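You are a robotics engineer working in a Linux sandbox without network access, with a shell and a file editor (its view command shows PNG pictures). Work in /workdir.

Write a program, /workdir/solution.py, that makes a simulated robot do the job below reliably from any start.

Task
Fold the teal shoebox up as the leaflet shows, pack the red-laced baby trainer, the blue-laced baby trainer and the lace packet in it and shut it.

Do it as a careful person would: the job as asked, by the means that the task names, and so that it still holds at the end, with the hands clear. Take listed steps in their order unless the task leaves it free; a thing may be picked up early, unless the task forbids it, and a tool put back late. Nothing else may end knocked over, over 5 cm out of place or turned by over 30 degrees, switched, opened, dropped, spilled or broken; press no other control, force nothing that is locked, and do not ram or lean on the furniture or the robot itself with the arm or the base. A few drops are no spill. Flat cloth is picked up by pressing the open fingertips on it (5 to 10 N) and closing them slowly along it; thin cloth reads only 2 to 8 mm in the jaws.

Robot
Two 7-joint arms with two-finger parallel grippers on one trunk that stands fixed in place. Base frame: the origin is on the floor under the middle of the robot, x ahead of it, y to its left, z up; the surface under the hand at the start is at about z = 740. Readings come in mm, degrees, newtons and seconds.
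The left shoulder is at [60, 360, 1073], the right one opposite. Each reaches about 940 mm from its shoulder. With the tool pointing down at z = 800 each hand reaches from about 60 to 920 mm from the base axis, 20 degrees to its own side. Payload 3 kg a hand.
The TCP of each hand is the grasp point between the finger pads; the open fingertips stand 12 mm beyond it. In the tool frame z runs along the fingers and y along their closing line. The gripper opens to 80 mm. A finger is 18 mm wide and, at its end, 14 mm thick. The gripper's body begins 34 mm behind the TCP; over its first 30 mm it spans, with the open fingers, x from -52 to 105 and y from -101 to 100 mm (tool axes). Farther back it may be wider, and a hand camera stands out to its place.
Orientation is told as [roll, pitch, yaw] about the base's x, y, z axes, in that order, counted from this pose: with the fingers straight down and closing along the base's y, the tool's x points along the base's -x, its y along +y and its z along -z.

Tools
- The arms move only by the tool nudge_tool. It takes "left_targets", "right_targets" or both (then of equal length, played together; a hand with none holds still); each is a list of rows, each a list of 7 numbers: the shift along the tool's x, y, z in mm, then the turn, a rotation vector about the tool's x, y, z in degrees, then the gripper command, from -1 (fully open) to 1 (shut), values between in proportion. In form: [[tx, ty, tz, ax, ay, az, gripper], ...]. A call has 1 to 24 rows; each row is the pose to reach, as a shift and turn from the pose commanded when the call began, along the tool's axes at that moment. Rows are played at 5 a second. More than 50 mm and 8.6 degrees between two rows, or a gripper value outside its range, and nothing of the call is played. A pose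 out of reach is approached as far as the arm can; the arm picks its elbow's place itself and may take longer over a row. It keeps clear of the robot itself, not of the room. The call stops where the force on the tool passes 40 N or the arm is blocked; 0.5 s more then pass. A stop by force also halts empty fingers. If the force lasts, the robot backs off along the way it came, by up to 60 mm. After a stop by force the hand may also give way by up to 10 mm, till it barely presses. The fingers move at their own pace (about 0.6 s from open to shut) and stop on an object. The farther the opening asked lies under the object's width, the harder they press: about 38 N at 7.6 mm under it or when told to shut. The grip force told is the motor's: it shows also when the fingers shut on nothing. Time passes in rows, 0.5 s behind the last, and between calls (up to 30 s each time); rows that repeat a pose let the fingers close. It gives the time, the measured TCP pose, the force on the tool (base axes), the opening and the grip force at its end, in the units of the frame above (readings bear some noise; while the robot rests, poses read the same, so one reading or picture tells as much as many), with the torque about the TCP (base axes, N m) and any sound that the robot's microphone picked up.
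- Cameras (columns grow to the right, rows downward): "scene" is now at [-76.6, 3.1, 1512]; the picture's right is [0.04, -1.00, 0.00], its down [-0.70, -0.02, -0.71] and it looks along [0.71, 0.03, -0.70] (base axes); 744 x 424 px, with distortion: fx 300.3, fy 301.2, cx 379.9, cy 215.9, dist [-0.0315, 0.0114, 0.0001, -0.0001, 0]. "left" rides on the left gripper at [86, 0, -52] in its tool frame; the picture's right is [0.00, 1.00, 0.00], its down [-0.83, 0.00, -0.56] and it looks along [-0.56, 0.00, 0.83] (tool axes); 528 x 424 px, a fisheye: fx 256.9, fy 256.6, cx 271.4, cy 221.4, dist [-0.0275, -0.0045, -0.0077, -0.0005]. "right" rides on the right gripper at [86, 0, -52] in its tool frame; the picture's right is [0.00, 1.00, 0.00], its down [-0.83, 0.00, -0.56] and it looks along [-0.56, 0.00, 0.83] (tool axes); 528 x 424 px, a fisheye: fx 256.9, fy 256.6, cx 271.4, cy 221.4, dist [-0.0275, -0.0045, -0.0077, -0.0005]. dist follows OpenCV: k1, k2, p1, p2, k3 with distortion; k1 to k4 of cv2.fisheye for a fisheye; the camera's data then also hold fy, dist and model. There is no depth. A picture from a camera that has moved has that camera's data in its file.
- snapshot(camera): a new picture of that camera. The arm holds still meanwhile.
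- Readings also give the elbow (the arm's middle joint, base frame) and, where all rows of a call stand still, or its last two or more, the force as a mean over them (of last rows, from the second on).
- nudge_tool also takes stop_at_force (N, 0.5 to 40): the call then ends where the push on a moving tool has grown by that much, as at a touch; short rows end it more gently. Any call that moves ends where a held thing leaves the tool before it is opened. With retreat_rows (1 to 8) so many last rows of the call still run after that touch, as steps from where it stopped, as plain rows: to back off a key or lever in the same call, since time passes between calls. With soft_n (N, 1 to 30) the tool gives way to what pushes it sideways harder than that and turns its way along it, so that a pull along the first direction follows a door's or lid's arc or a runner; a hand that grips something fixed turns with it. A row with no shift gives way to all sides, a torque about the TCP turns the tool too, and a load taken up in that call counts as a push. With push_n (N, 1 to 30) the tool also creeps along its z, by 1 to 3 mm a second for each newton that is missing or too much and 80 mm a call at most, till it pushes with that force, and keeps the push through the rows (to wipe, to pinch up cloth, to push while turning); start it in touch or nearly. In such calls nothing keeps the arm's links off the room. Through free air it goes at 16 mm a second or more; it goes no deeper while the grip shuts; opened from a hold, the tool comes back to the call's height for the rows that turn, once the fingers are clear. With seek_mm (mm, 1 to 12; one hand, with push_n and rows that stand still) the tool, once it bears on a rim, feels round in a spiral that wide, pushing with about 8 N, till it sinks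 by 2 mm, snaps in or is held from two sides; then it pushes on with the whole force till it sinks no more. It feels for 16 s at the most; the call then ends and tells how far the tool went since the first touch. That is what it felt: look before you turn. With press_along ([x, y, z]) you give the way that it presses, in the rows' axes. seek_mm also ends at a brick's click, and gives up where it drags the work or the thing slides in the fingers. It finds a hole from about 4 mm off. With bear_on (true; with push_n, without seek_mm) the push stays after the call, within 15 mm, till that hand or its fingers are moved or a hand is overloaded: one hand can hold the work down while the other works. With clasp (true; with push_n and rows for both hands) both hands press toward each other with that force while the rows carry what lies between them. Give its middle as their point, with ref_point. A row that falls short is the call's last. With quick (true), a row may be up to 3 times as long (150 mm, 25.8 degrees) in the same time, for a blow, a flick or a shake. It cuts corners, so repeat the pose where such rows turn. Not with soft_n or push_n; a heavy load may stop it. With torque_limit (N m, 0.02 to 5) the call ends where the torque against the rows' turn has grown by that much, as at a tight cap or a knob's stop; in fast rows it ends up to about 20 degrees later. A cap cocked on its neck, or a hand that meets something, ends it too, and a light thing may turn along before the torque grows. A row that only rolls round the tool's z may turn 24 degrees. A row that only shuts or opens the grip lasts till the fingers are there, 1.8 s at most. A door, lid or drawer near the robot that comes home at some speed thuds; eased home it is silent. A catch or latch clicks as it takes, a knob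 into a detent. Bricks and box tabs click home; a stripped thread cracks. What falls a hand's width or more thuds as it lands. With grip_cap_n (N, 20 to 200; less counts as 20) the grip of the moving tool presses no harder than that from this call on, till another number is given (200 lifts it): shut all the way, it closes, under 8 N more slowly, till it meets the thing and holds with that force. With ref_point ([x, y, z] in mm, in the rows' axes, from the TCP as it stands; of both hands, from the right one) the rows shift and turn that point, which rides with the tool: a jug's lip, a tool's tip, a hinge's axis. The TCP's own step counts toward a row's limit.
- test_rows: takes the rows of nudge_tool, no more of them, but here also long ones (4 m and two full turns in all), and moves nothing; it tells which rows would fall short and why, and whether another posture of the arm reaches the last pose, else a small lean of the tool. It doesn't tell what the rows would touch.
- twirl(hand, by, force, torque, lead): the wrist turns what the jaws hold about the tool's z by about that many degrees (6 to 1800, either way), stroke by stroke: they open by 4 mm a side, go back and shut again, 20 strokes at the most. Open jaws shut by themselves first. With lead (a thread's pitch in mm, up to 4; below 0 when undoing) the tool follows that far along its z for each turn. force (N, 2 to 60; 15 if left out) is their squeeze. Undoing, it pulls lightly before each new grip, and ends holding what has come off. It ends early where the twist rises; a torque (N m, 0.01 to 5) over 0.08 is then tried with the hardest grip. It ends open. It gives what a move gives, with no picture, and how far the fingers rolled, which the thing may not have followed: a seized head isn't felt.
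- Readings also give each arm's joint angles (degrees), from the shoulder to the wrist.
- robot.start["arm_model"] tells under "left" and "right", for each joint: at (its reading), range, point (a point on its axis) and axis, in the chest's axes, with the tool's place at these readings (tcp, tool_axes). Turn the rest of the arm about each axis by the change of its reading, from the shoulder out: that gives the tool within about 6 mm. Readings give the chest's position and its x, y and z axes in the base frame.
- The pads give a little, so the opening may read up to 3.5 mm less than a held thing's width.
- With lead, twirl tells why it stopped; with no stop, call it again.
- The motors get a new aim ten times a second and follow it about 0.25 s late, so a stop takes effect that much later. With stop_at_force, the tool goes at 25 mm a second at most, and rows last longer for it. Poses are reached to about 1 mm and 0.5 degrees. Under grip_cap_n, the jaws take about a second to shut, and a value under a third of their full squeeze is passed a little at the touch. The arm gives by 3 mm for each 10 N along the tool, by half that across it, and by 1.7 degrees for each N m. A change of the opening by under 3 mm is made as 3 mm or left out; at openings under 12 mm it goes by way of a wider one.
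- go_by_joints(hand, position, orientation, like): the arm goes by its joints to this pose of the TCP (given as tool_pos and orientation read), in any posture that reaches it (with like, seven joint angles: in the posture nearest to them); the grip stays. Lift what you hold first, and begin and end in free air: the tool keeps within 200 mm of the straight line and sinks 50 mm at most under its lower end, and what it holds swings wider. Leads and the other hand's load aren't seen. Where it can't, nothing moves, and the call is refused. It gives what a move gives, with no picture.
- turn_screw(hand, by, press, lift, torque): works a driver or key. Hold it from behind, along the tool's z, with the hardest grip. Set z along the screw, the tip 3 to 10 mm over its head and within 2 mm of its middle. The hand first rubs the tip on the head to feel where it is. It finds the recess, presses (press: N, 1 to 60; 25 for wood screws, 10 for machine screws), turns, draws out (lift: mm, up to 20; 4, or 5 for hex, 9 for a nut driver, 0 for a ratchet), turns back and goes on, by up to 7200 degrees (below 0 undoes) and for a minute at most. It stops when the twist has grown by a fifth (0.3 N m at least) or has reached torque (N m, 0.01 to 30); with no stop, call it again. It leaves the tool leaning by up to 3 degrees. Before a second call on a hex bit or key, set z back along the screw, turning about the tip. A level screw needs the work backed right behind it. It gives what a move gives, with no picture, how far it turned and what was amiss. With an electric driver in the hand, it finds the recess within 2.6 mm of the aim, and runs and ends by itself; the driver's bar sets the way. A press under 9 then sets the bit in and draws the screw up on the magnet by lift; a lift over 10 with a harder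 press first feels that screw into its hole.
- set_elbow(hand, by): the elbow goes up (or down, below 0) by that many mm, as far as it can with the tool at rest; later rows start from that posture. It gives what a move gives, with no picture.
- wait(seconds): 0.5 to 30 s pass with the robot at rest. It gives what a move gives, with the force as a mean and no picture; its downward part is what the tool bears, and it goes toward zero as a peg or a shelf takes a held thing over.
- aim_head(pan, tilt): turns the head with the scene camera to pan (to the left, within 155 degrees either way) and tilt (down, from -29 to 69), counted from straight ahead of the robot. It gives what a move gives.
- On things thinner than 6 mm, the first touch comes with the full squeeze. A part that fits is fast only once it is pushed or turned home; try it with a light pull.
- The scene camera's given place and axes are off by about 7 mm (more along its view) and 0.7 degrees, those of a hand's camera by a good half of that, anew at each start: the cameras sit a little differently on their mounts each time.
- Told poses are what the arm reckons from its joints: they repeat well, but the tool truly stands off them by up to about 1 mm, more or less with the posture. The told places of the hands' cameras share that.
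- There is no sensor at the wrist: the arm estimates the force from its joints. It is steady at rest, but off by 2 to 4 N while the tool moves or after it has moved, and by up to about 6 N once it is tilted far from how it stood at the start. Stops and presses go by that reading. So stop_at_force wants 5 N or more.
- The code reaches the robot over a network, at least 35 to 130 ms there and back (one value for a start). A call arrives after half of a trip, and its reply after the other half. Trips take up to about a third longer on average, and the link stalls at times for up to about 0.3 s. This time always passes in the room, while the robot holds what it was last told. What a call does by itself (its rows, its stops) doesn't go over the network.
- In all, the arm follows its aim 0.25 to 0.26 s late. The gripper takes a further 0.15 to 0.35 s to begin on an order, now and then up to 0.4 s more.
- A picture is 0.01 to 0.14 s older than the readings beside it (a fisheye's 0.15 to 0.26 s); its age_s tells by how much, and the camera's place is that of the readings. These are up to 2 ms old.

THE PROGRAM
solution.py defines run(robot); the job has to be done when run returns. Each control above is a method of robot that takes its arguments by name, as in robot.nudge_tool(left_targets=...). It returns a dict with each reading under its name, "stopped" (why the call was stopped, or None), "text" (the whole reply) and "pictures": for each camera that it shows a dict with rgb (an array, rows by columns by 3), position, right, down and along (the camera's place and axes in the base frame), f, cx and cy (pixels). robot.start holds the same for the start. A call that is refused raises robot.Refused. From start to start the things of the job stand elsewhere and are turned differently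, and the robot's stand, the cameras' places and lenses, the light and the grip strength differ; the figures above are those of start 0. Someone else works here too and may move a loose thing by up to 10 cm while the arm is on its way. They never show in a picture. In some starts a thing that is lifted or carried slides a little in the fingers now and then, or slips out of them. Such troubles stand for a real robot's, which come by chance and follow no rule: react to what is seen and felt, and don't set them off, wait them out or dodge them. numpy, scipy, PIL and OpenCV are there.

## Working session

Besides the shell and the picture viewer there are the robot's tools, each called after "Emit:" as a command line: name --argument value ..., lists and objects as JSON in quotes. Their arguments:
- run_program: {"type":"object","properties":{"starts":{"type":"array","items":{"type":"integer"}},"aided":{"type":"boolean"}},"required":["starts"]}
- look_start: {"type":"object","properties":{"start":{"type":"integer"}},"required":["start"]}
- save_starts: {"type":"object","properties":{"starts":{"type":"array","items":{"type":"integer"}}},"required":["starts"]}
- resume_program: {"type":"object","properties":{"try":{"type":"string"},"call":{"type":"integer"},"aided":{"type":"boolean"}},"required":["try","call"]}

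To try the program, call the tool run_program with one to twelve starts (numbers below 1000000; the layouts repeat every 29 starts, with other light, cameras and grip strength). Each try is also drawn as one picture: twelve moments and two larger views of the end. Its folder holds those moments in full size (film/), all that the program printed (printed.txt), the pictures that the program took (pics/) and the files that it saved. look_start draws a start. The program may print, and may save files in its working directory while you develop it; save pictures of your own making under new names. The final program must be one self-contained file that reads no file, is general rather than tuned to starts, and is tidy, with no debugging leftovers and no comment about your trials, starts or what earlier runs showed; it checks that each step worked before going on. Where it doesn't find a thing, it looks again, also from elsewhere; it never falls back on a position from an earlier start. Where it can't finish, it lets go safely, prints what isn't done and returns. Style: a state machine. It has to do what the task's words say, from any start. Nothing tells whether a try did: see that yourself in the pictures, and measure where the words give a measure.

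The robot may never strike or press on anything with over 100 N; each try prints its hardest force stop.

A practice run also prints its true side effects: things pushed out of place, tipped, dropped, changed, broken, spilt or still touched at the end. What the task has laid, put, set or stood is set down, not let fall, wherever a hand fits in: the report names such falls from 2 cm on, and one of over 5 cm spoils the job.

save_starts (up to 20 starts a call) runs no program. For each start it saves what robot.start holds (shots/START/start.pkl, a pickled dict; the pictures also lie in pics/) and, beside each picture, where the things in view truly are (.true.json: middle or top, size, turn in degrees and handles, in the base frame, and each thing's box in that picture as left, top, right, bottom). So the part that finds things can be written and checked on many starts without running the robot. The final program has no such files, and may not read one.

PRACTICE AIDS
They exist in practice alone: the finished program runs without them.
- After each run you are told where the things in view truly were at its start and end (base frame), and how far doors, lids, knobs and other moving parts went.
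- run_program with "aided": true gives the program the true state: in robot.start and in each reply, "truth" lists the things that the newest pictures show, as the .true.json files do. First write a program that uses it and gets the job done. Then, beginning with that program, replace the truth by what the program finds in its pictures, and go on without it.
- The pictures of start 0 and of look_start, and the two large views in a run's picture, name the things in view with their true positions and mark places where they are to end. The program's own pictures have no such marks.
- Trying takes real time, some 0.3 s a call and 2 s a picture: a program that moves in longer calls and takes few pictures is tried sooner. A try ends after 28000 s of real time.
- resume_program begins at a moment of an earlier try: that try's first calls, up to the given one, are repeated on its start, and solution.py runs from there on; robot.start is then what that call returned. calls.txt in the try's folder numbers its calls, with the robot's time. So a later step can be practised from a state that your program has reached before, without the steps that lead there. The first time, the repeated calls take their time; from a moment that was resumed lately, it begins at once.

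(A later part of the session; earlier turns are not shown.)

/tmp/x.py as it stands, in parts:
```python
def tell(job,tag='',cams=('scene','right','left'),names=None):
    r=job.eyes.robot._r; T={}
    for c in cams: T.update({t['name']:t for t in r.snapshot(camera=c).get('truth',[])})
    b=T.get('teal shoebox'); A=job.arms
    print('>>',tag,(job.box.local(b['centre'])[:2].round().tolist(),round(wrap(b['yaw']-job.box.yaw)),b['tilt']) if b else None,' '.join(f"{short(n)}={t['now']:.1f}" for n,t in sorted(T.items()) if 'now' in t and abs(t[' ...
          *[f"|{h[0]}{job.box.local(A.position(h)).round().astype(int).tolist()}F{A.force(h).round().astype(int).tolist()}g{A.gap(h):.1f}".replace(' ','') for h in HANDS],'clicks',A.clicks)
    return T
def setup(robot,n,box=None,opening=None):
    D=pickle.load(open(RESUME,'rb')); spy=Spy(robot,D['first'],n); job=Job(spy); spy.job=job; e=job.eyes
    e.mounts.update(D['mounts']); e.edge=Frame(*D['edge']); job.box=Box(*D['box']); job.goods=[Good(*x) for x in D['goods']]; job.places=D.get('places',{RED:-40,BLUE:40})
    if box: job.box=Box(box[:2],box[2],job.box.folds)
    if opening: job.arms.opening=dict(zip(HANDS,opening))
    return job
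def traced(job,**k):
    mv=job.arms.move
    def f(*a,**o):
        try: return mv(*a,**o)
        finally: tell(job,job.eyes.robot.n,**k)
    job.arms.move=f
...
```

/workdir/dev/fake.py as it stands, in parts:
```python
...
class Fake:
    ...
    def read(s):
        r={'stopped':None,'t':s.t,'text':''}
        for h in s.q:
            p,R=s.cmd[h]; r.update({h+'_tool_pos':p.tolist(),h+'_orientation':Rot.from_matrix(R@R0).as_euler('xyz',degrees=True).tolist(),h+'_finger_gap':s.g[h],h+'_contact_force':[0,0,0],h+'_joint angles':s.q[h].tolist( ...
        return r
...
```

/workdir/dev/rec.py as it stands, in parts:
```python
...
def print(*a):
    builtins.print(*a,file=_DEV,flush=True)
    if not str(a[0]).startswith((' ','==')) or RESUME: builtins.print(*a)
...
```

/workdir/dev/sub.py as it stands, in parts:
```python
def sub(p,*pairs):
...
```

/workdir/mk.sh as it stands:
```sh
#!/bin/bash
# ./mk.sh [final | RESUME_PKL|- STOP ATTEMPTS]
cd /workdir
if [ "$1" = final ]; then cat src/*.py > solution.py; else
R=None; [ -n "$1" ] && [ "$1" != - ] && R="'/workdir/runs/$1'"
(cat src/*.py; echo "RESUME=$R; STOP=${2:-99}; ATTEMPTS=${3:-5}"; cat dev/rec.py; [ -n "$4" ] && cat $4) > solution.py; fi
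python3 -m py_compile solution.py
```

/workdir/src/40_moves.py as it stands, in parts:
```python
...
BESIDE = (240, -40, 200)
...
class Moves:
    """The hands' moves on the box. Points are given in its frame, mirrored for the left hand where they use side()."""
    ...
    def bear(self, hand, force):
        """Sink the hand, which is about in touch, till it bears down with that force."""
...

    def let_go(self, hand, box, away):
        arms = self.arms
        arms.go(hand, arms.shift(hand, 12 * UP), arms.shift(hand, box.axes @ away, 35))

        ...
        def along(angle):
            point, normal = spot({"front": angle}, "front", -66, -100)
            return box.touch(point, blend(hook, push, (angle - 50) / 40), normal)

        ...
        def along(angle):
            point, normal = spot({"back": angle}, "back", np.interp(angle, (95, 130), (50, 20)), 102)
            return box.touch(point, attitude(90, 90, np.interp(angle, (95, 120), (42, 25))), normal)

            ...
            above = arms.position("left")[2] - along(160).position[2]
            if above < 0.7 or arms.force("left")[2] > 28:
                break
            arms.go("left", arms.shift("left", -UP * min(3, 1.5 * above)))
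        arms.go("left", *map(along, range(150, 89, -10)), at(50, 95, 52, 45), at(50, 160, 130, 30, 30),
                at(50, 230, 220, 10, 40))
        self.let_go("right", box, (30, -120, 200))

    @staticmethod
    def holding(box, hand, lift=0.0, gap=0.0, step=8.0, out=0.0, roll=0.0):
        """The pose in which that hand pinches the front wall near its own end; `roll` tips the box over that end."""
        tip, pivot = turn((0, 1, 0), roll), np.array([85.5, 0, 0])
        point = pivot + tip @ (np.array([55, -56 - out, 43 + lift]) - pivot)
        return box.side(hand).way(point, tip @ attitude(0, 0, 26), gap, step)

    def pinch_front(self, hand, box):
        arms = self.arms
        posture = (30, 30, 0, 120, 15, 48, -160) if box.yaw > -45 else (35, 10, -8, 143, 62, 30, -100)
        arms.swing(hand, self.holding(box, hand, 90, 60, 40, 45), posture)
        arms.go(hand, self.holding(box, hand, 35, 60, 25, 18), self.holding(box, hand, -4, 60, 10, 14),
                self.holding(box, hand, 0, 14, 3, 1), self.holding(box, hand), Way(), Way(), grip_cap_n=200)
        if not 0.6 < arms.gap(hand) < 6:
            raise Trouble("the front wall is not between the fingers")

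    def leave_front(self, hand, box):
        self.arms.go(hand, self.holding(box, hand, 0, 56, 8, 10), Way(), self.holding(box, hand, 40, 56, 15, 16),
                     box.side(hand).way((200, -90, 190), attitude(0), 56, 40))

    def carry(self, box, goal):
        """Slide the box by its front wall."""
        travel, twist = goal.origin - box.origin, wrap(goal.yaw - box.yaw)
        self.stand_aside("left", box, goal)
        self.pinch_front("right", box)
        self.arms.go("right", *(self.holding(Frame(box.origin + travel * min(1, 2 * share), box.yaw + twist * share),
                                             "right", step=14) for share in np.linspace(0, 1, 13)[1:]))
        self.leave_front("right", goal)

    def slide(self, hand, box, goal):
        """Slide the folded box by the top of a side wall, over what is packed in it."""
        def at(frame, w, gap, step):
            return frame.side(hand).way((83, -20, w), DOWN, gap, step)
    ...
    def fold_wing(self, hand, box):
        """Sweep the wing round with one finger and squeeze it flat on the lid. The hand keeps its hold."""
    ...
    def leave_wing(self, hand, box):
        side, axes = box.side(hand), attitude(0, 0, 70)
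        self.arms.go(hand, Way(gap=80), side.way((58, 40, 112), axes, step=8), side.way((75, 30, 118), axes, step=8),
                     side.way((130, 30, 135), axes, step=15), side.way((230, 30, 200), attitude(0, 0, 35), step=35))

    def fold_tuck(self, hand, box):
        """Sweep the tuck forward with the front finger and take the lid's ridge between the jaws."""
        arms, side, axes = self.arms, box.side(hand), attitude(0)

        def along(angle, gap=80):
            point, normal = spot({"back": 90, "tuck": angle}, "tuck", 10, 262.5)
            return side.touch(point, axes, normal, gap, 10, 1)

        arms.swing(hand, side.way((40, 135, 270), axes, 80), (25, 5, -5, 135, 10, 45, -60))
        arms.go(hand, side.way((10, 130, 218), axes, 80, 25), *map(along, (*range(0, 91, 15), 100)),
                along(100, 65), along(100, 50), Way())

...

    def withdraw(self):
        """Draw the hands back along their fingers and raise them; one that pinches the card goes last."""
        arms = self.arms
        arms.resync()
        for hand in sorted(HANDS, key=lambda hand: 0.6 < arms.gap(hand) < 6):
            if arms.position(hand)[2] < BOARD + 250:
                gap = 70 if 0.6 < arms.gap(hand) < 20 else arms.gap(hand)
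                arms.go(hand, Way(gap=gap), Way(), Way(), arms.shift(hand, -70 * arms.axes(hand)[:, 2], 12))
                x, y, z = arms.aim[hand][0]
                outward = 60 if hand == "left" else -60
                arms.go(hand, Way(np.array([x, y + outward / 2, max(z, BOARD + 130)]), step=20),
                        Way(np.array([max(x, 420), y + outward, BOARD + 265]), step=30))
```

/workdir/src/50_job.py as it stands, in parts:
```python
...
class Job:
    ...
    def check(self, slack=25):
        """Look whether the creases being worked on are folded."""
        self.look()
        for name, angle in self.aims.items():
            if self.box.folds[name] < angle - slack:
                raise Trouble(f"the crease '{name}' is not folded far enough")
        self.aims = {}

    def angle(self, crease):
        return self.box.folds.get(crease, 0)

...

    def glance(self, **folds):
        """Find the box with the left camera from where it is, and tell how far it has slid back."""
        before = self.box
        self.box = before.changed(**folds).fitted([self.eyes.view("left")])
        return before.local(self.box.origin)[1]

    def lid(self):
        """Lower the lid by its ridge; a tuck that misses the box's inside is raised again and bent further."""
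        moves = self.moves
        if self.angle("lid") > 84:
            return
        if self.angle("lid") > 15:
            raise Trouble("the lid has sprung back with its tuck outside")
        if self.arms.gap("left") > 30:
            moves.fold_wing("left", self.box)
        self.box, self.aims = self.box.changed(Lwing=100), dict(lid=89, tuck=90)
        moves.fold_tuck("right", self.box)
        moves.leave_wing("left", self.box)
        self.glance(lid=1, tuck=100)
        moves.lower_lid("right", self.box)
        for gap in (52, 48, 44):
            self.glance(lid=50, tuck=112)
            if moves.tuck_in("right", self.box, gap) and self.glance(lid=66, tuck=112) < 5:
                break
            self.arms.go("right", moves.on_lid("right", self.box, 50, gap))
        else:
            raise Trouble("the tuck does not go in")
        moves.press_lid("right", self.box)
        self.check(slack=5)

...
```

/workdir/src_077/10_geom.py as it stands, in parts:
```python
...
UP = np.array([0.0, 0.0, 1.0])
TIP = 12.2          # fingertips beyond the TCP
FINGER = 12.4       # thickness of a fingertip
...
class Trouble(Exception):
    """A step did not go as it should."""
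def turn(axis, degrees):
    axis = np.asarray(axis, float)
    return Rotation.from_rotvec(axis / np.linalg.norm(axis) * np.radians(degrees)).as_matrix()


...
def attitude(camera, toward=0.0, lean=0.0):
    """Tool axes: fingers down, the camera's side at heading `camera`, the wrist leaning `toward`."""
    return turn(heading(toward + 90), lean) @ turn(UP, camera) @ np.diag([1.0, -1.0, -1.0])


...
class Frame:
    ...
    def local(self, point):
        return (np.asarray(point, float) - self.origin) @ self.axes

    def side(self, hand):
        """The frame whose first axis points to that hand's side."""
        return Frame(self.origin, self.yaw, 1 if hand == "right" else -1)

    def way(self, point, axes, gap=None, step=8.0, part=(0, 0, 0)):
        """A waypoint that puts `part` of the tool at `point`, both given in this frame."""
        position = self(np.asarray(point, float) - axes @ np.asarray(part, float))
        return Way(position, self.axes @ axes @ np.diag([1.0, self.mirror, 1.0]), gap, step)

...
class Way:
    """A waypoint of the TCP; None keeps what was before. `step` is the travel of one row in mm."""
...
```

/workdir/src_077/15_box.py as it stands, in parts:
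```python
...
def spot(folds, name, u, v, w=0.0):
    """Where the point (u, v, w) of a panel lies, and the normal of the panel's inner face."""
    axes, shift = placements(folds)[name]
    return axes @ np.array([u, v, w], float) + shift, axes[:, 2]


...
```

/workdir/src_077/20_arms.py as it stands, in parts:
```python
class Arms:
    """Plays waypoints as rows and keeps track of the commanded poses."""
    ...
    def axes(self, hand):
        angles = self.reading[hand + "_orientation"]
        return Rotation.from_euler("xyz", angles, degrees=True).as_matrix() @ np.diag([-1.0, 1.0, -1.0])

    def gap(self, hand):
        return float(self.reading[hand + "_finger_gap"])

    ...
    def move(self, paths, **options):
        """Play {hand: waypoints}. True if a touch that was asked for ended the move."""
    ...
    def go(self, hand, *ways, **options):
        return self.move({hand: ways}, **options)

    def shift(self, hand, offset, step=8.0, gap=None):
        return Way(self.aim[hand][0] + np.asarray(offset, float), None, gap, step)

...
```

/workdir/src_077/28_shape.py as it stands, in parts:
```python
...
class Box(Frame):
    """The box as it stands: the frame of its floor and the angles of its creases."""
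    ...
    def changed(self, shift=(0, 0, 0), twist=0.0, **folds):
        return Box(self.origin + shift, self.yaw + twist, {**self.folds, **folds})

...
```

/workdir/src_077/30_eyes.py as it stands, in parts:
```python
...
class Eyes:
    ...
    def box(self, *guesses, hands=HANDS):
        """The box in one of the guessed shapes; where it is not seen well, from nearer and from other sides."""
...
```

```bash
cd /workdir && cat dev/sub.py && python3 - <<'E'
import sys; sys.path.insert(0,'dev')
from sub import sub
s=open('src/40_moves.py').read()
a=s.index('    @staticmethod\n    def on_lid'); b=s.index('    def withdraw')
new='''    @staticmethod
    def astride(hand, box, lid, gap=40, tilt=0.0, upright=0.0, step=4.0):
        """The pose with a fingertip on the lid and one on the tuck. It turns on with the lid by `tilt`, and
        back about the rear fingertip by `upright`."""
        hinge, ridge = (spot({"back": 90, "lid": lid}, "lid", 10, v)[0] for v in (113, 222.5))
        behind, ahead = np.tan(np.radians(lid)), np.tan(np.radians(65 - lid))
        depth = (gap - 3) / (behind + ahead)
        tip = ridge + (0, depth * (behind - ahead) / 2 + gap / 2, 1 - depth)
        return box.side(hand).way(hinge + turn((1, 0, 0), tilt) @ (tip - hinge), attitude(0, -90, tilt - upright),
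                                  gap, step, (0, -gap / 2, TIP))

    def lower_lid(self, hand, box):
        """Carry the lid down by its ridge, till the tuck's edge is inside the front wall."""
        self.arms.go(hand, self.astride(hand, box, 3, 44), *(self.astride(hand, box, lid) for lid in (8, 15, 22, 30, 36)))
        self.arms.go(hand, *(self.astride(hand, box, 36, tilt=tilt) for tilt in (6, 12, 18, 24, 30)))

    def press_lid(self, hand, box):
        arms = self.arms
        arms.go(hand, *(self.astride(hand, box, 36, tilt=30, upright=upright) for upright in (10, 20, 30)))
        arms.go(hand, *(self.astride(hand, box, 36, tilt=tilt, upright=tilt) for tilt in (38, 44, 50)),
                self.astride(hand, box, 36, tilt=53, upright=53, step=2))
        self.bear(hand, 12)
        arms.go(hand, arms.shift(hand, 15 * UP), arms.shift(hand, 130 * UP, 25), box.side(hand).way(BESIDE, attitude(0), 80, 35))

'''
open('src/40_moves.py','w').write(s[:a]+new+s[b:])
s=open('src/50_job.py').read()
a=s.index('    def glance'); b=s.index('    def let_go')
new='''    def lid(self):
        moves = self.moves
        if self.angle("lid") > 84:
            return
        if self.angle("lid") > 15:
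            raise Trouble("the lid has sprung back with its tuck outside")
        if self.arms.gap("left") > 30:
            moves.fold_wing("left", self.box)
        self.box, self.aims = self.box.changed(Lwing=93), dict(lid=89, tuck=90)
        moves.fold_tuck("right", self.box)
        moves.leave_wing("left", self.box)
        moves.lower_lid("right", self.box)
        moves.press_lid("right", self.box)
        self.check(slack=5)

'''
open('src/50_job.py','w').write(s[:a]+new+s[b:])
E
cat > /tmp/e.py <<'E'
def run(robot):
    job=setup(robot,430); m=job.moves; A=job.arms; A.opening['left']=0; b=job.box
    N=('lid','tuck','Lwing','back'); t=lambda s: tell(job,s,cams=('scene',),names=N)
    m.fold_tuck('right',b); m.leave_wing('left',b); t('left')
    S=lambda *a,**k: m.astride('right',b,*a,**k)
    A.go('right',S(3,44),S(8),S(15)); t(15)
    A.go('right',S(22),S(30),S(36)); t(36)
    A.go('right',S(36,tilt=6),S(36,tilt=12),S(36,tilt=18)); t(54)
    A.go('right',S(36,tilt=24)); t(60)
    A.go('right',S(36,tilt=30)); tell(job,66,names=N)
    traced(job,cams=('scene',),names=N)
    m.press_lid('right',b)
E
python3 - <<'E'
exec(open('/workdir/dev/lib.py').read())
b=Box((520,0),-90)
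for a in [(3,44),(8,40),(36,40),(36,40,18),(36,40,30),(36,40,30,30),(36,40,53,53)]:
    w=Moves.astride('right',b,*a); g=a[1]
    print(a,b.local(w.position).round(1),[b.local(w.position+w.axes@np.array([0,y,TIP])).round(1) for y in (-g/2,g/2,g/2+FINGER)])
E
cat dev/trace.py /tmp/e.py > /tmp/x.py; ./mk.sh 077_start17/state_430.pkl 99 1 /tmp/x.py
```

```text
def sub(p,*pairs):
    p='/workdir/'+p; s=open(p).read()
    for a,b in pairs:
        if isinstance(a,tuple):
            i=s.index(a[0]); j=s.index(a[1],i) if a[1] else len(s); s=s[:i]+b+s[j:]
        else:
            assert s.count(a)==1,(p,a,s.count(a)); s=s.replace(a,b)
    open(p,'w').write(s)
(3, 44) [ 10.   31.7 159.2] [array([ 10. ,  53.7, 147. ]), array([ 10. ,   9.7, 147. ]), array([ 10. ,  -2.7, 147. ])]
(8, 40) [ 10.   26.1 157.5] [array([ 10. ,  46.1, 145.3]), array([ 10. ,   6.1, 145.3]), array([ 10. ,  -6.3, 145.3])]
(36, 40) [ 10.   -5.2 131.2] [array([ 10. ,  14.8, 119. ]), array([ 10. , -25.2, 119. ]), array([ 10. , -37.6, 119. ])]
(36, 40, 18) [ 10.  -24.7 108.5] [array([ 10. ,  -1.9, 103.1]), array([ 10. , -40. ,  90.7]), array([ 10. , -51.8,  86.9])]
(36, 40, 30) [ 10.  -33.4  90.5] [array([ 10. , -10. ,  89.9]), array([ 10. , -44.6,  69.9]), array([ 10. , -55.3,  63.7])]
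(36, 40, 30, 30) [ 10.  -30.  102.1] [array([ 10. , -10. ,  89.9]), array([ 10. , -50. ,  89.9]), array([ 10. , -62.4,  89.9])]
(36, 40, 53, 53) [ 10.  -37.   73.6] [array([ 10. , -17. ,  61.4]), array([ 10. , -57. ,  61.4]), array([ 10. , -69.4,  61.4])]
```

Emit:
resume_program --try "077_start17" --call 430 --aided true

```text
start 17: the program ran to its end; ended at 796 s after 31 calls; force stops 0; side effects: none; picture: runs/081_start17/film.png
truly, at the start (base frame, mm): teal shoebox middle [608.0, -87.0, 747.0], turned -3.0 degrees; red-laced baby trainer middle [655.0, 275.0, 766.0], turned -90.0 degrees; teal shoebox inside top [608.0, -83.0, 748.0], turned -3.0 degrees; blue-laced baby trainer middle [664.0, -295.0, 766.0], turned 135.0 degrees; lace packet middle [469.0, -377.0, 755.0], turned -54.0 degrees; teal shoebox left lid wing middle [519.0, 88.0, 747.0], turned to 0.0 degrees (shut 90.0, open 0.0); teal shoebox tuck flap middle [623.0, 161.0, 747.0], turned to 0.0 degrees (shut 90.0, open 0.0); teal shoebox lid middle [618.0, 81.0, 747.0], turned to 0.0 degrees (shut 90.0, open 0.0); teal shoebox left front ear middle [495.0, -163.0, 747.0], turned to -0.0 degrees (shut 90.0, open 0.0); teal shoebox left back ear middle [505.0, 2.0, 747.0], turned to 0.0 degrees (shut 90.0, open 0.0); teal shoebox front wall middle [603.0, -171.0, 747.0], turned to 0.0 degrees (shut 90.0, open 0.0); teal shoebox back wall middle [613.0, -2.0, 747.0], turned to -0.0 degrees (shut 90.0, open 0.0); packing kit board middle [610.0, -25.0, 743.0], turned -90.0 degrees; teal shoebox right lid wing middle [717.0, 77.0, 747.0], turned to 0.0 degrees (shut 90.0, open 0.0); teal shoebox left outer wall middle [494.0, -80.0, 747.0], turned to 0.0 degrees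 (shut 90.0, open 0.0); teal shoebox left wall top middle [463.0, -78.0, 747.0], turned to -0.0 degrees (shut 90.0, open 0.0)
truly, at the end (base frame, mm): teal shoebox left wall top middle [496.0, 38.0, 804.0], turned to 88.2 degrees (shut 90.0, open 0.0); teal shoebox right wall top middle [500.0, -129.0, 804.0], turned to 88.4 degrees (shut 90.0, open 0.0); teal shoebox left outer wall middle [496.0, 41.0, 776.0], turned to 89.5 degrees (shut 90.0, open 0.0); teal shoebox left inner wall middle [496.0, 36.0, 776.0], turned to 91.1 degrees (shut 90.0, open 0.0); teal shoebox left lid wing middle [495.0, 28.0, 781.0], turned to 100.0 degrees (shut 90.0, open 0.0); teal shoebox right outer wall middle [500.0, -131.0, 776.0], turned to 89.5 degrees (shut 90.0, open 0.0); teal shoebox right lid wing middle [499.0, -122.0, 781.0], turned to 93.0 degrees (shut 90.0, open 0.0); teal shoebox right inner wall middle [500.0, -126.0, 776.0], turned to 90.9 degrees (shut 90.0, open 0.0); teal shoebox lid middle [498.0, -45.0, 802.0], turned to 91.4 degrees (shut 90.0, open 0.0); teal shoebox front wall middle [442.0, -47.0, 775.0], turned to 89.4 degrees (shut 90.0, open 0.0); teal shoebox tuck flap middle [444.0, -47.0, 774.0], turned to 88.1 degrees (shut 90.0, open 0.0); packing kit board middle [611.0, -25.0, 743.0], turned -90.0 degrees
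truly, parts that move: teal shoebox left lid wing turns from 90 (shut) to 0 (open) degrees: 0 at the start, 0 to 172 on the way, 100 at the end; teal shoebox tuck flap turns from 90 (shut) to 0 (open) degrees: 0 at the start, 0 to 113.1 on the way, 88.1 at the end; teal shoebox lid turns from 90 (shut) to 0 (open) degrees: 0 at the start, 0 to 91.5 on the way, 91.4 at the end; teal shoebox left front ear turns from 90 (shut) to 0 (open) degrees: -0 at the start, -0 to -0 on the way, -0 at the end; teal shoebox left back ear turns from 90 (shut) to 0 (open) degrees: 0 at the start, 0 to 89.5 on the way, 89.5 at the end; teal shoebox front wall turns from 90 (shut) to 0 (open) degrees: 0 at the start, 0 to 89.9 on the way, 89.4 at the end; teal shoebox back wall turns from 90 (shut) to 0 (open) degrees: -0 at the start, -0 to 91.3 on the way, 90.7 at the end; teal shoebox right lid wing turns from 90 (shut) to 0 (open) degrees: 0 at the start, 0 to 93.1 on the way, 93 at the end
>> left ([1.0, 1.0], 1, 0) back=89.3 Lwing=103.5 tuck=98.8 |l[-230,30,200]F[1,0,-1]g79.7 |r[10,46,175]F[0,0,1]g49.8 clicks 0
>> 15 ([0.0, 2.0], 1, 0) back=90.6 Lwing=103.4 lid=14.8 tuck=113.1 |l[-229,30,200]F[1,1,-1]g79.7 |r[9,17,152]F[1,-1,2]g40.0 clicks 0
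>> 36 ([0.0, 1.0], 1, 0) back=91.3 Lwing=103.4 lid=33.0 tuck=112.7 |l[-229,30,200]F[1,1,-1]g79.7 |r[10,-5,132]F[0,-1,2]g40.5 clicks 0
>> 54 ([0.0, 2.0], 0, 0) back=91.3 Lwing=103.3 lid=51.3 tuck=112.4 |l[-229,30,200]F[0,1,0]g79.7 |r[10,-25,109]F[0,1,2]g40.3 clicks 0
>> 60 ([0.0, 3.0], 0, 0) back=91.3 Lwing=103.3 lid=57.8 tuck=111.6 |l[-230,30,200]F[-1,0,1]g79.7 |r[10,-30,100]F[0,-1,3]g40.5 clicks 0
>> 66 ([0.0, 3.0], 0, 0) back=91.3 Lwing=103.3 lid=63.6 tuck=110.0 |l[-230,30,200]F[0,0,1]g79.7 |r[9,-34,91]F[0,0,1]g40.5 clicks 0
>> 440 ([0.0, 4.0], 0, 0) back=91.3 Lwing=103.3 lid=64.8 tuck=103.7 |l[-230,30,200]F[1,0,0]g79.7 |r[10,-31,102]F[0,0,0]g40.0 clicks 0
>> 441 ([0.0, 3.0], 0, 0) back=91.3 Lwing=100.4 lid=86.9 tuck=92.6 |l[-230,30,200]F[1,0,0]g79.7 |r[10,-37,74]F[-1,-1,2]g39.9 clicks 0
>> 442 ([0.0, 3.0], 0, 0) back=91.2 Lwing=100.2 lid=88.3 tuck=91.3 |l[-230,30,200]F[1,1,1]g79.7 |r[10,-37,72]F[0,-1,2]g39.9 clicks 0
>> 443 ([0.0, 3.0], 0, 0) back=91.2 Lwing=100.0 lid=90.4 tuck=89.2 |l[-230,30,200]F[1,0,1]g79.7 |r[10,-37,70]F[0,-1,2]g39.9 clicks 0
>> 444 ([0.0, 3.0], 0, 0) back=91.1 Lwing=100.0 lid=91.1 tuck=88.5 |l[-230,30,200]F[1,0,1]g79.7 |r[10,-37,69]F[-1,-2,4]g39.9 clicks 0
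>> 445 ([0.0, 3.0], 0, 0) back=90.7 Lwing=100.0 lid=91.5 tuck=88.0 |l[-230,30,200]F[1,1,0]g79.7 |r[10,-37,68]F[-1,-3,8]g39.9 clicks 0
>> 446 ([0.0, 3.0], 0, 0) back=90.7 Lwing=100.0 lid=91.4 tuck=88.1 |l[-230,30,200]F[1,1,0]g79.7 |r[240,-40,200]F[0,1,0]g79.9 clicks 0
```

```bash
cd /workdir && python3 - <<'E'
import sys; sys.path.insert(0,'dev')
from sub import sub
sub('src/40_moves.py',(('    @staticmethod\n    def astride','        self.bear(hand, 12)'),'''    @staticmethod
    def astride(hand, box, lid, tilt=0.0, gap=40, step=4.0):
        """The pose with a fingertip on the lid and one on the tuck. From 33 degrees on, the rear one keeps its spot."""
        first = min(lid, 33)
        hinge, ridge = (spot({"back": 91, "lid": first}, "lid", 10, v)[0] for v in (113, 222.5))
        behind, ahead = np.tan(np.radians(first)), np.tan(np.radians(67 - first))
        depth = gap / (behind + ahead)
        tip = hinge + turn((1, 0, 0), lid - first) @ (ridge - hinge + (0, depth * behind, 1 - depth))
        return box.side(hand).way(tip, attitude(0, -90, tilt), gap, step, (0, -gap / 2, TIP))

    def lower_lid(self, hand, box):
        """Carry the lid down by its ridge, the hand turning with it, till the tuck's edge is inside the front wall."""
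        arms = self.arms
        arms.go(hand, self.astride(hand, box, 3, gap=44), *(self.astride(hand, box, lid) for lid in (8, 15, 22, 28, 33)),
                *(self.astride(hand, box, lid, lid - 33) for lid in (39, 45, 51, 57)))
        if arms.go(hand, self.astride(hand, box, 64, 31), self.astride(hand, box, 69, 21), stop_at_force=9):
            raise Trouble("the tuck does not go in")

    def press_lid(self, hand, box):
        arms = self.arms
        arms.go(hand, self.astride(hand, box, 73, 10), *(self.astride(hand, box, lid) for lid in (78, 84)),
                self.astride(hand, box, 89, step=2))
'''))
E
cat > /tmp/e.py <<'E'
OFF=4
def run(robot):
    job=setup(robot,430); m=job.moves; A=job.arms; A.opening['left']=0; b=job.box.changed(job.box.axes@(0,OFF,0))
    N=('lid','tuck','Lwing','back'); t=lambda s: tell(job,s,cams=('scene',),names=N)
    m.fold_tuck('right',b); m.leave_wing('left',job.box)
    traced(job,cams=('scene',),names=N)
    m.lower_lid('right',b)
    A.move=lambda *a,**k: Arms.move(A,*a,**k)
    m.press_lid('right',b); t('end')
E
python3 - <<'E'
exec(open('/workdir/dev/lib.py').read())
b=Box((520,0),-90)
for a in [(3,0,44),(8,0,40),(15,0,40),(33,0,40),(51,18,40),(64,31,40),(69,21,40),(73,10,40),(89,0,40)]:
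    w=Moves.astride('right',b,*a); g=a[2]
    print(a,b.local(w.position).round(1),[b.local(w.position+w.axes@np.array([0,y,TIP])).round(1) for y in (-g/2,g/2,g/2+FINGER)])
E
cat dev/trace.py /tmp/e.py > /tmp/x.py; ./mk.sh 077_start17/state_430.pkl 99 1 /tmp/x.py
```

```text
(3, 0, 44) [ 10.   27.3 159.4] [array([ 10. ,  49.3, 147.2]), array([ 10. ,   5.3, 147.2]), array([ 10. ,  -7.1, 147.2])]
(8, 0, 40) [ 10.   21.8 157.1] [array([ 10. ,  41.8, 144.9]), array([ 10. ,   1.8, 144.9]), array([ 10. , -10.6, 144.9])]
(15, 0, 40) [ 10.   12.5 150.6] [array([ 10. ,  32.5, 138.4]), array([ 10. ,  -7.5, 138.4]), array([ 10. , -19.9, 138.4])]
(33, 0, 40) [ 10.   -5.9 132. ] [array([ 10. ,  14.1, 119.8]), array([ 10. , -25.9, 119.8]), array([ 10. , -38.3, 119.8])]
(51, 18, 40) [ 10.  -25.7 109.4] [array([ 10. ,  -2.9, 103.9]), array([ 10. , -41. ,  91.6]), array([ 10. , -52.8,  87.7])]
(64, 31, 40) [ 10.  -35.1  89.7] [array([ 10. , -11.7,  89.6]), array([ 10., -46.,  69.]), array([ 10. , -56.6,  62.6])]
(69, 21, 40) [ 10.  -37.2  87.8] [array([ 10. , -14.2,  83.6]), array([ 10. , -51.5,  69.3]), array([ 10. , -63.1,  64.8])]
(73, 10, 40) [ 10.  -37.6  87.2] [array([ 10. , -15.8,  78.7]), array([ 10. , -55.2,  71.7]), array([ 10. , -67.4,  69.6])]
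(89, 0, 40) [ 10.  -38.6  70.4] [array([ 10. , -18.6,  58.2]), array([ 10. , -58.6,  58.2]), array([ 10. , -71. ,  58.2])]
```

```bash
cd /workdir && python3 - <<'E'
import sys; sys.path.insert(0,'dev')
from sub import sub
sub('src/40_moves.py',('along(100, 65), along(100, 50), Way())','*(along(100, gap) for gap in (70, 60, 50, 40)), Way())'),
('''def astride(hand, box, lid, tilt=0.0, gap=40, step=4.0):''','''def astride(hand, box, lid, tilt=0.0, step=4.0):'''),
('''        first = min(lid, 33)
''','''        first, gap = min(lid, 33), 40
'''),
('''self.astride(hand, box, 3, gap=44), *(self.astride(hand, box, lid) for lid in (8, 15, 22, 28, 33)),''','''*(self.astride(hand, box, lid) for lid in (2, 8, 15, 22, 28, 33)),'''))
E
cat dev/trace.py /tmp/e.py > /tmp/x.py; ./mk.sh 077_start17/state_430.pkl 99 1 /tmp/x.py
```

```text
(no output)
```

Emit:
resume_program --try "077_start17" --call 430 --aided true

```text
start 17: the program ran to its end; ended at 792 s after 16 calls; force stops 0; side effects: none; picture: runs/082_start17/film.png
truly, at the start (base frame, mm): teal shoebox middle [608.0, -87.0, 747.0], turned -3.0 degrees; red-laced baby trainer middle [655.0, 275.0, 766.0], turned -90.0 degrees; teal shoebox inside top [608.0, -83.0, 748.0], turned -3.0 degrees; blue-laced baby trainer middle [664.0, -295.0, 766.0], turned 135.0 degrees; lace packet middle [469.0, -377.0, 755.0], turned -54.0 degrees; teal shoebox left lid wing middle [519.0, 88.0, 747.0], turned to 0.0 degrees (shut 90.0, open 0.0); teal shoebox tuck flap middle [623.0, 161.0, 747.0], turned to 0.0 degrees (shut 90.0, open 0.0); teal shoebox lid middle [618.0, 81.0, 747.0], turned to 0.0 degrees (shut 90.0, open 0.0); teal shoebox left front ear middle [495.0, -163.0, 747.0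], turned to -0.0 degrees (shut 90.0, open 0.0); teal shoebox left back ear middle [505.0, 2.0, 747.0], turned to 0.0 degrees (shut 90.0, open 0.0); teal shoebox front wall middle [603.0, -171.0, 747.0], turned to 0.0 degrees (shut 90.0, open 0.0); teal shoebox back wall middle [613.0, -2.0, 747.0], turned to -0.0 degrees (shut 90.0, open 0.0); packing kit board middle [610.0, -25.0, 743.0], turned -90.0 degrees; teal shoebox right lid wing middle [717.0, 77.0, 747.0], turned to 0.0 degrees (shut 90.0, open 0.0); teal shoebox left outer wall middle [494.0, -80.0, 747.0], turned to 0.0 degrees (shut 90.0, open 0.0); teal shoebox left wall top middle [463.0, -78.0, 747.0], turned to -0.0 degrees (shut 90.0, open 0.0)
truly, at the end (base frame, mm): teal shoebox middle [500.0, -45.0, 747.0], turned -88.0 degrees; teal shoebox left wall top middle [497.0, 38.0, 804.0], turned to 88.2 degrees (shut 90.0, open 0.0); teal shoebox right wall top middle [502.0, -129.0, 804.0], turned to 88.4 degrees (shut 90.0, open 0.0); teal shoebox left outer wall middle [497.0, 41.0, 776.0], turned to 89.5 degrees (shut 90.0, open 0.0); teal shoebox left back ear middle [528.0, 39.0, 774.0], turned to 89.5 degrees (shut 90.0, open 0.0); teal shoebox left inner wall middle [497.0, 35.0, 776.0], turned to 91.1 degrees (shut 90.0, open 0.0); teal shoebox left lid wing middle [497.0, 28.0, 781.0], turned to 100.0 degrees (shut 90.0, open 0.0); teal shoebox right outer wall middle [502.0, -131.0, 776.0], turned to 89.5 degrees (shut 90.0, open 0.0); teal shoebox right lid wing middle [502.0, -122.0, 781.0], turned to 93.0 degrees (shut 90.0, open 0.0); teal shoebox right inner wall middle [502.0, -126.0, 776.0], turned to 90.9 degrees (shut 90.0, open 0.0); teal shoebox lid middle [500.0, -45.0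, 802.0], turned to 91.4 degrees (shut 90.0, open 0.0); teal shoebox back wall middle [555.0, -44.0, 776.0], turned to 90.8 degrees (shut 90.0, open 0.0); teal shoebox front wall middle [443.0, -47.0, 775.0], turned to 89.4 degrees (shut 90.0, open 0.0); packing kit board middle [611.0, -25.0, 743.0], turned -90.0 degrees
truly, parts that move: teal shoebox left lid wing turns from 90 (shut) to 0 (open) degrees: 0 at the start, 0 to 172 on the way, 100 at the end; teal shoebox tuck flap turns from 90 (shut) to 0 (open) degrees: 0 at the start, 0 to 113.8 on the way, 88 at the end; teal shoebox lid turns from 90 (shut) to 0 (open) degrees: 0 at the start, 0 to 91.5 on the way, 91.4 at the end; teal shoebox left front ear turns from 90 (shut) to 0 (open) degrees: -0 at the start, -0 to -0 on the way, -0 at the end; teal shoebox left back ear turns from 90 (shut) to 0 (open) degrees: 0 at the start, 0 to 89.5 on the way, 89.5 at the end; teal shoebox front wall turns from 90 (shut) to 0 (open) degrees: 0 at the start, 0 to 89.9 on the way, 89.4 at the end; teal shoebox back wall turns from 90 (shut) to 0 (open) degrees: -0 at the start, -0 to 91.3 on the way, 90.8 at the end; teal shoebox right lid wing turns from 90 (shut) to 0 (open) degrees: 0 at the start, 0 to 93.1 on the way, 93 at the end
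>> 436 ([0.0, 4.0], 0, 0) back=91.3 Lwing=103.3 lid=56.7 tuck=112.6 |l[-230,30,200]F[2,0,1]g79.9 |r[10,-27,102]F[0,0,1]g40.0 clicks 0
>> 437 ([0.0, 6.0], 0, 0) back=91.3 Lwing=103.3 lid=69.6 tuck=103.2 |l[-230,30,200]F[0,0,1]g79.9 |r[11,-34,88]F[1,0,0]g39.8 clicks 0
>> end ([0.0, 5.0], 0, 0) back=90.8 Lwing=100.0 lid=91.4 |l[-230,30,200]F[1,1,1]g79.9 |r[241,-35,200]F[0,0,-1]g79.7 clicks 0
```

```bash
cd /workdir && ./mk.sh - 99 5 && cat dev/sum.sh
```

```text
#!/bin/bash
# dev/sum.sh RUN FROM_STATE : compact view of dev.txt
awk -v s="^== $2 " '$0~s{f=1} f' /workdir/runs/$1/dev.txt | cut -c1-${3:-170} | uniq
```

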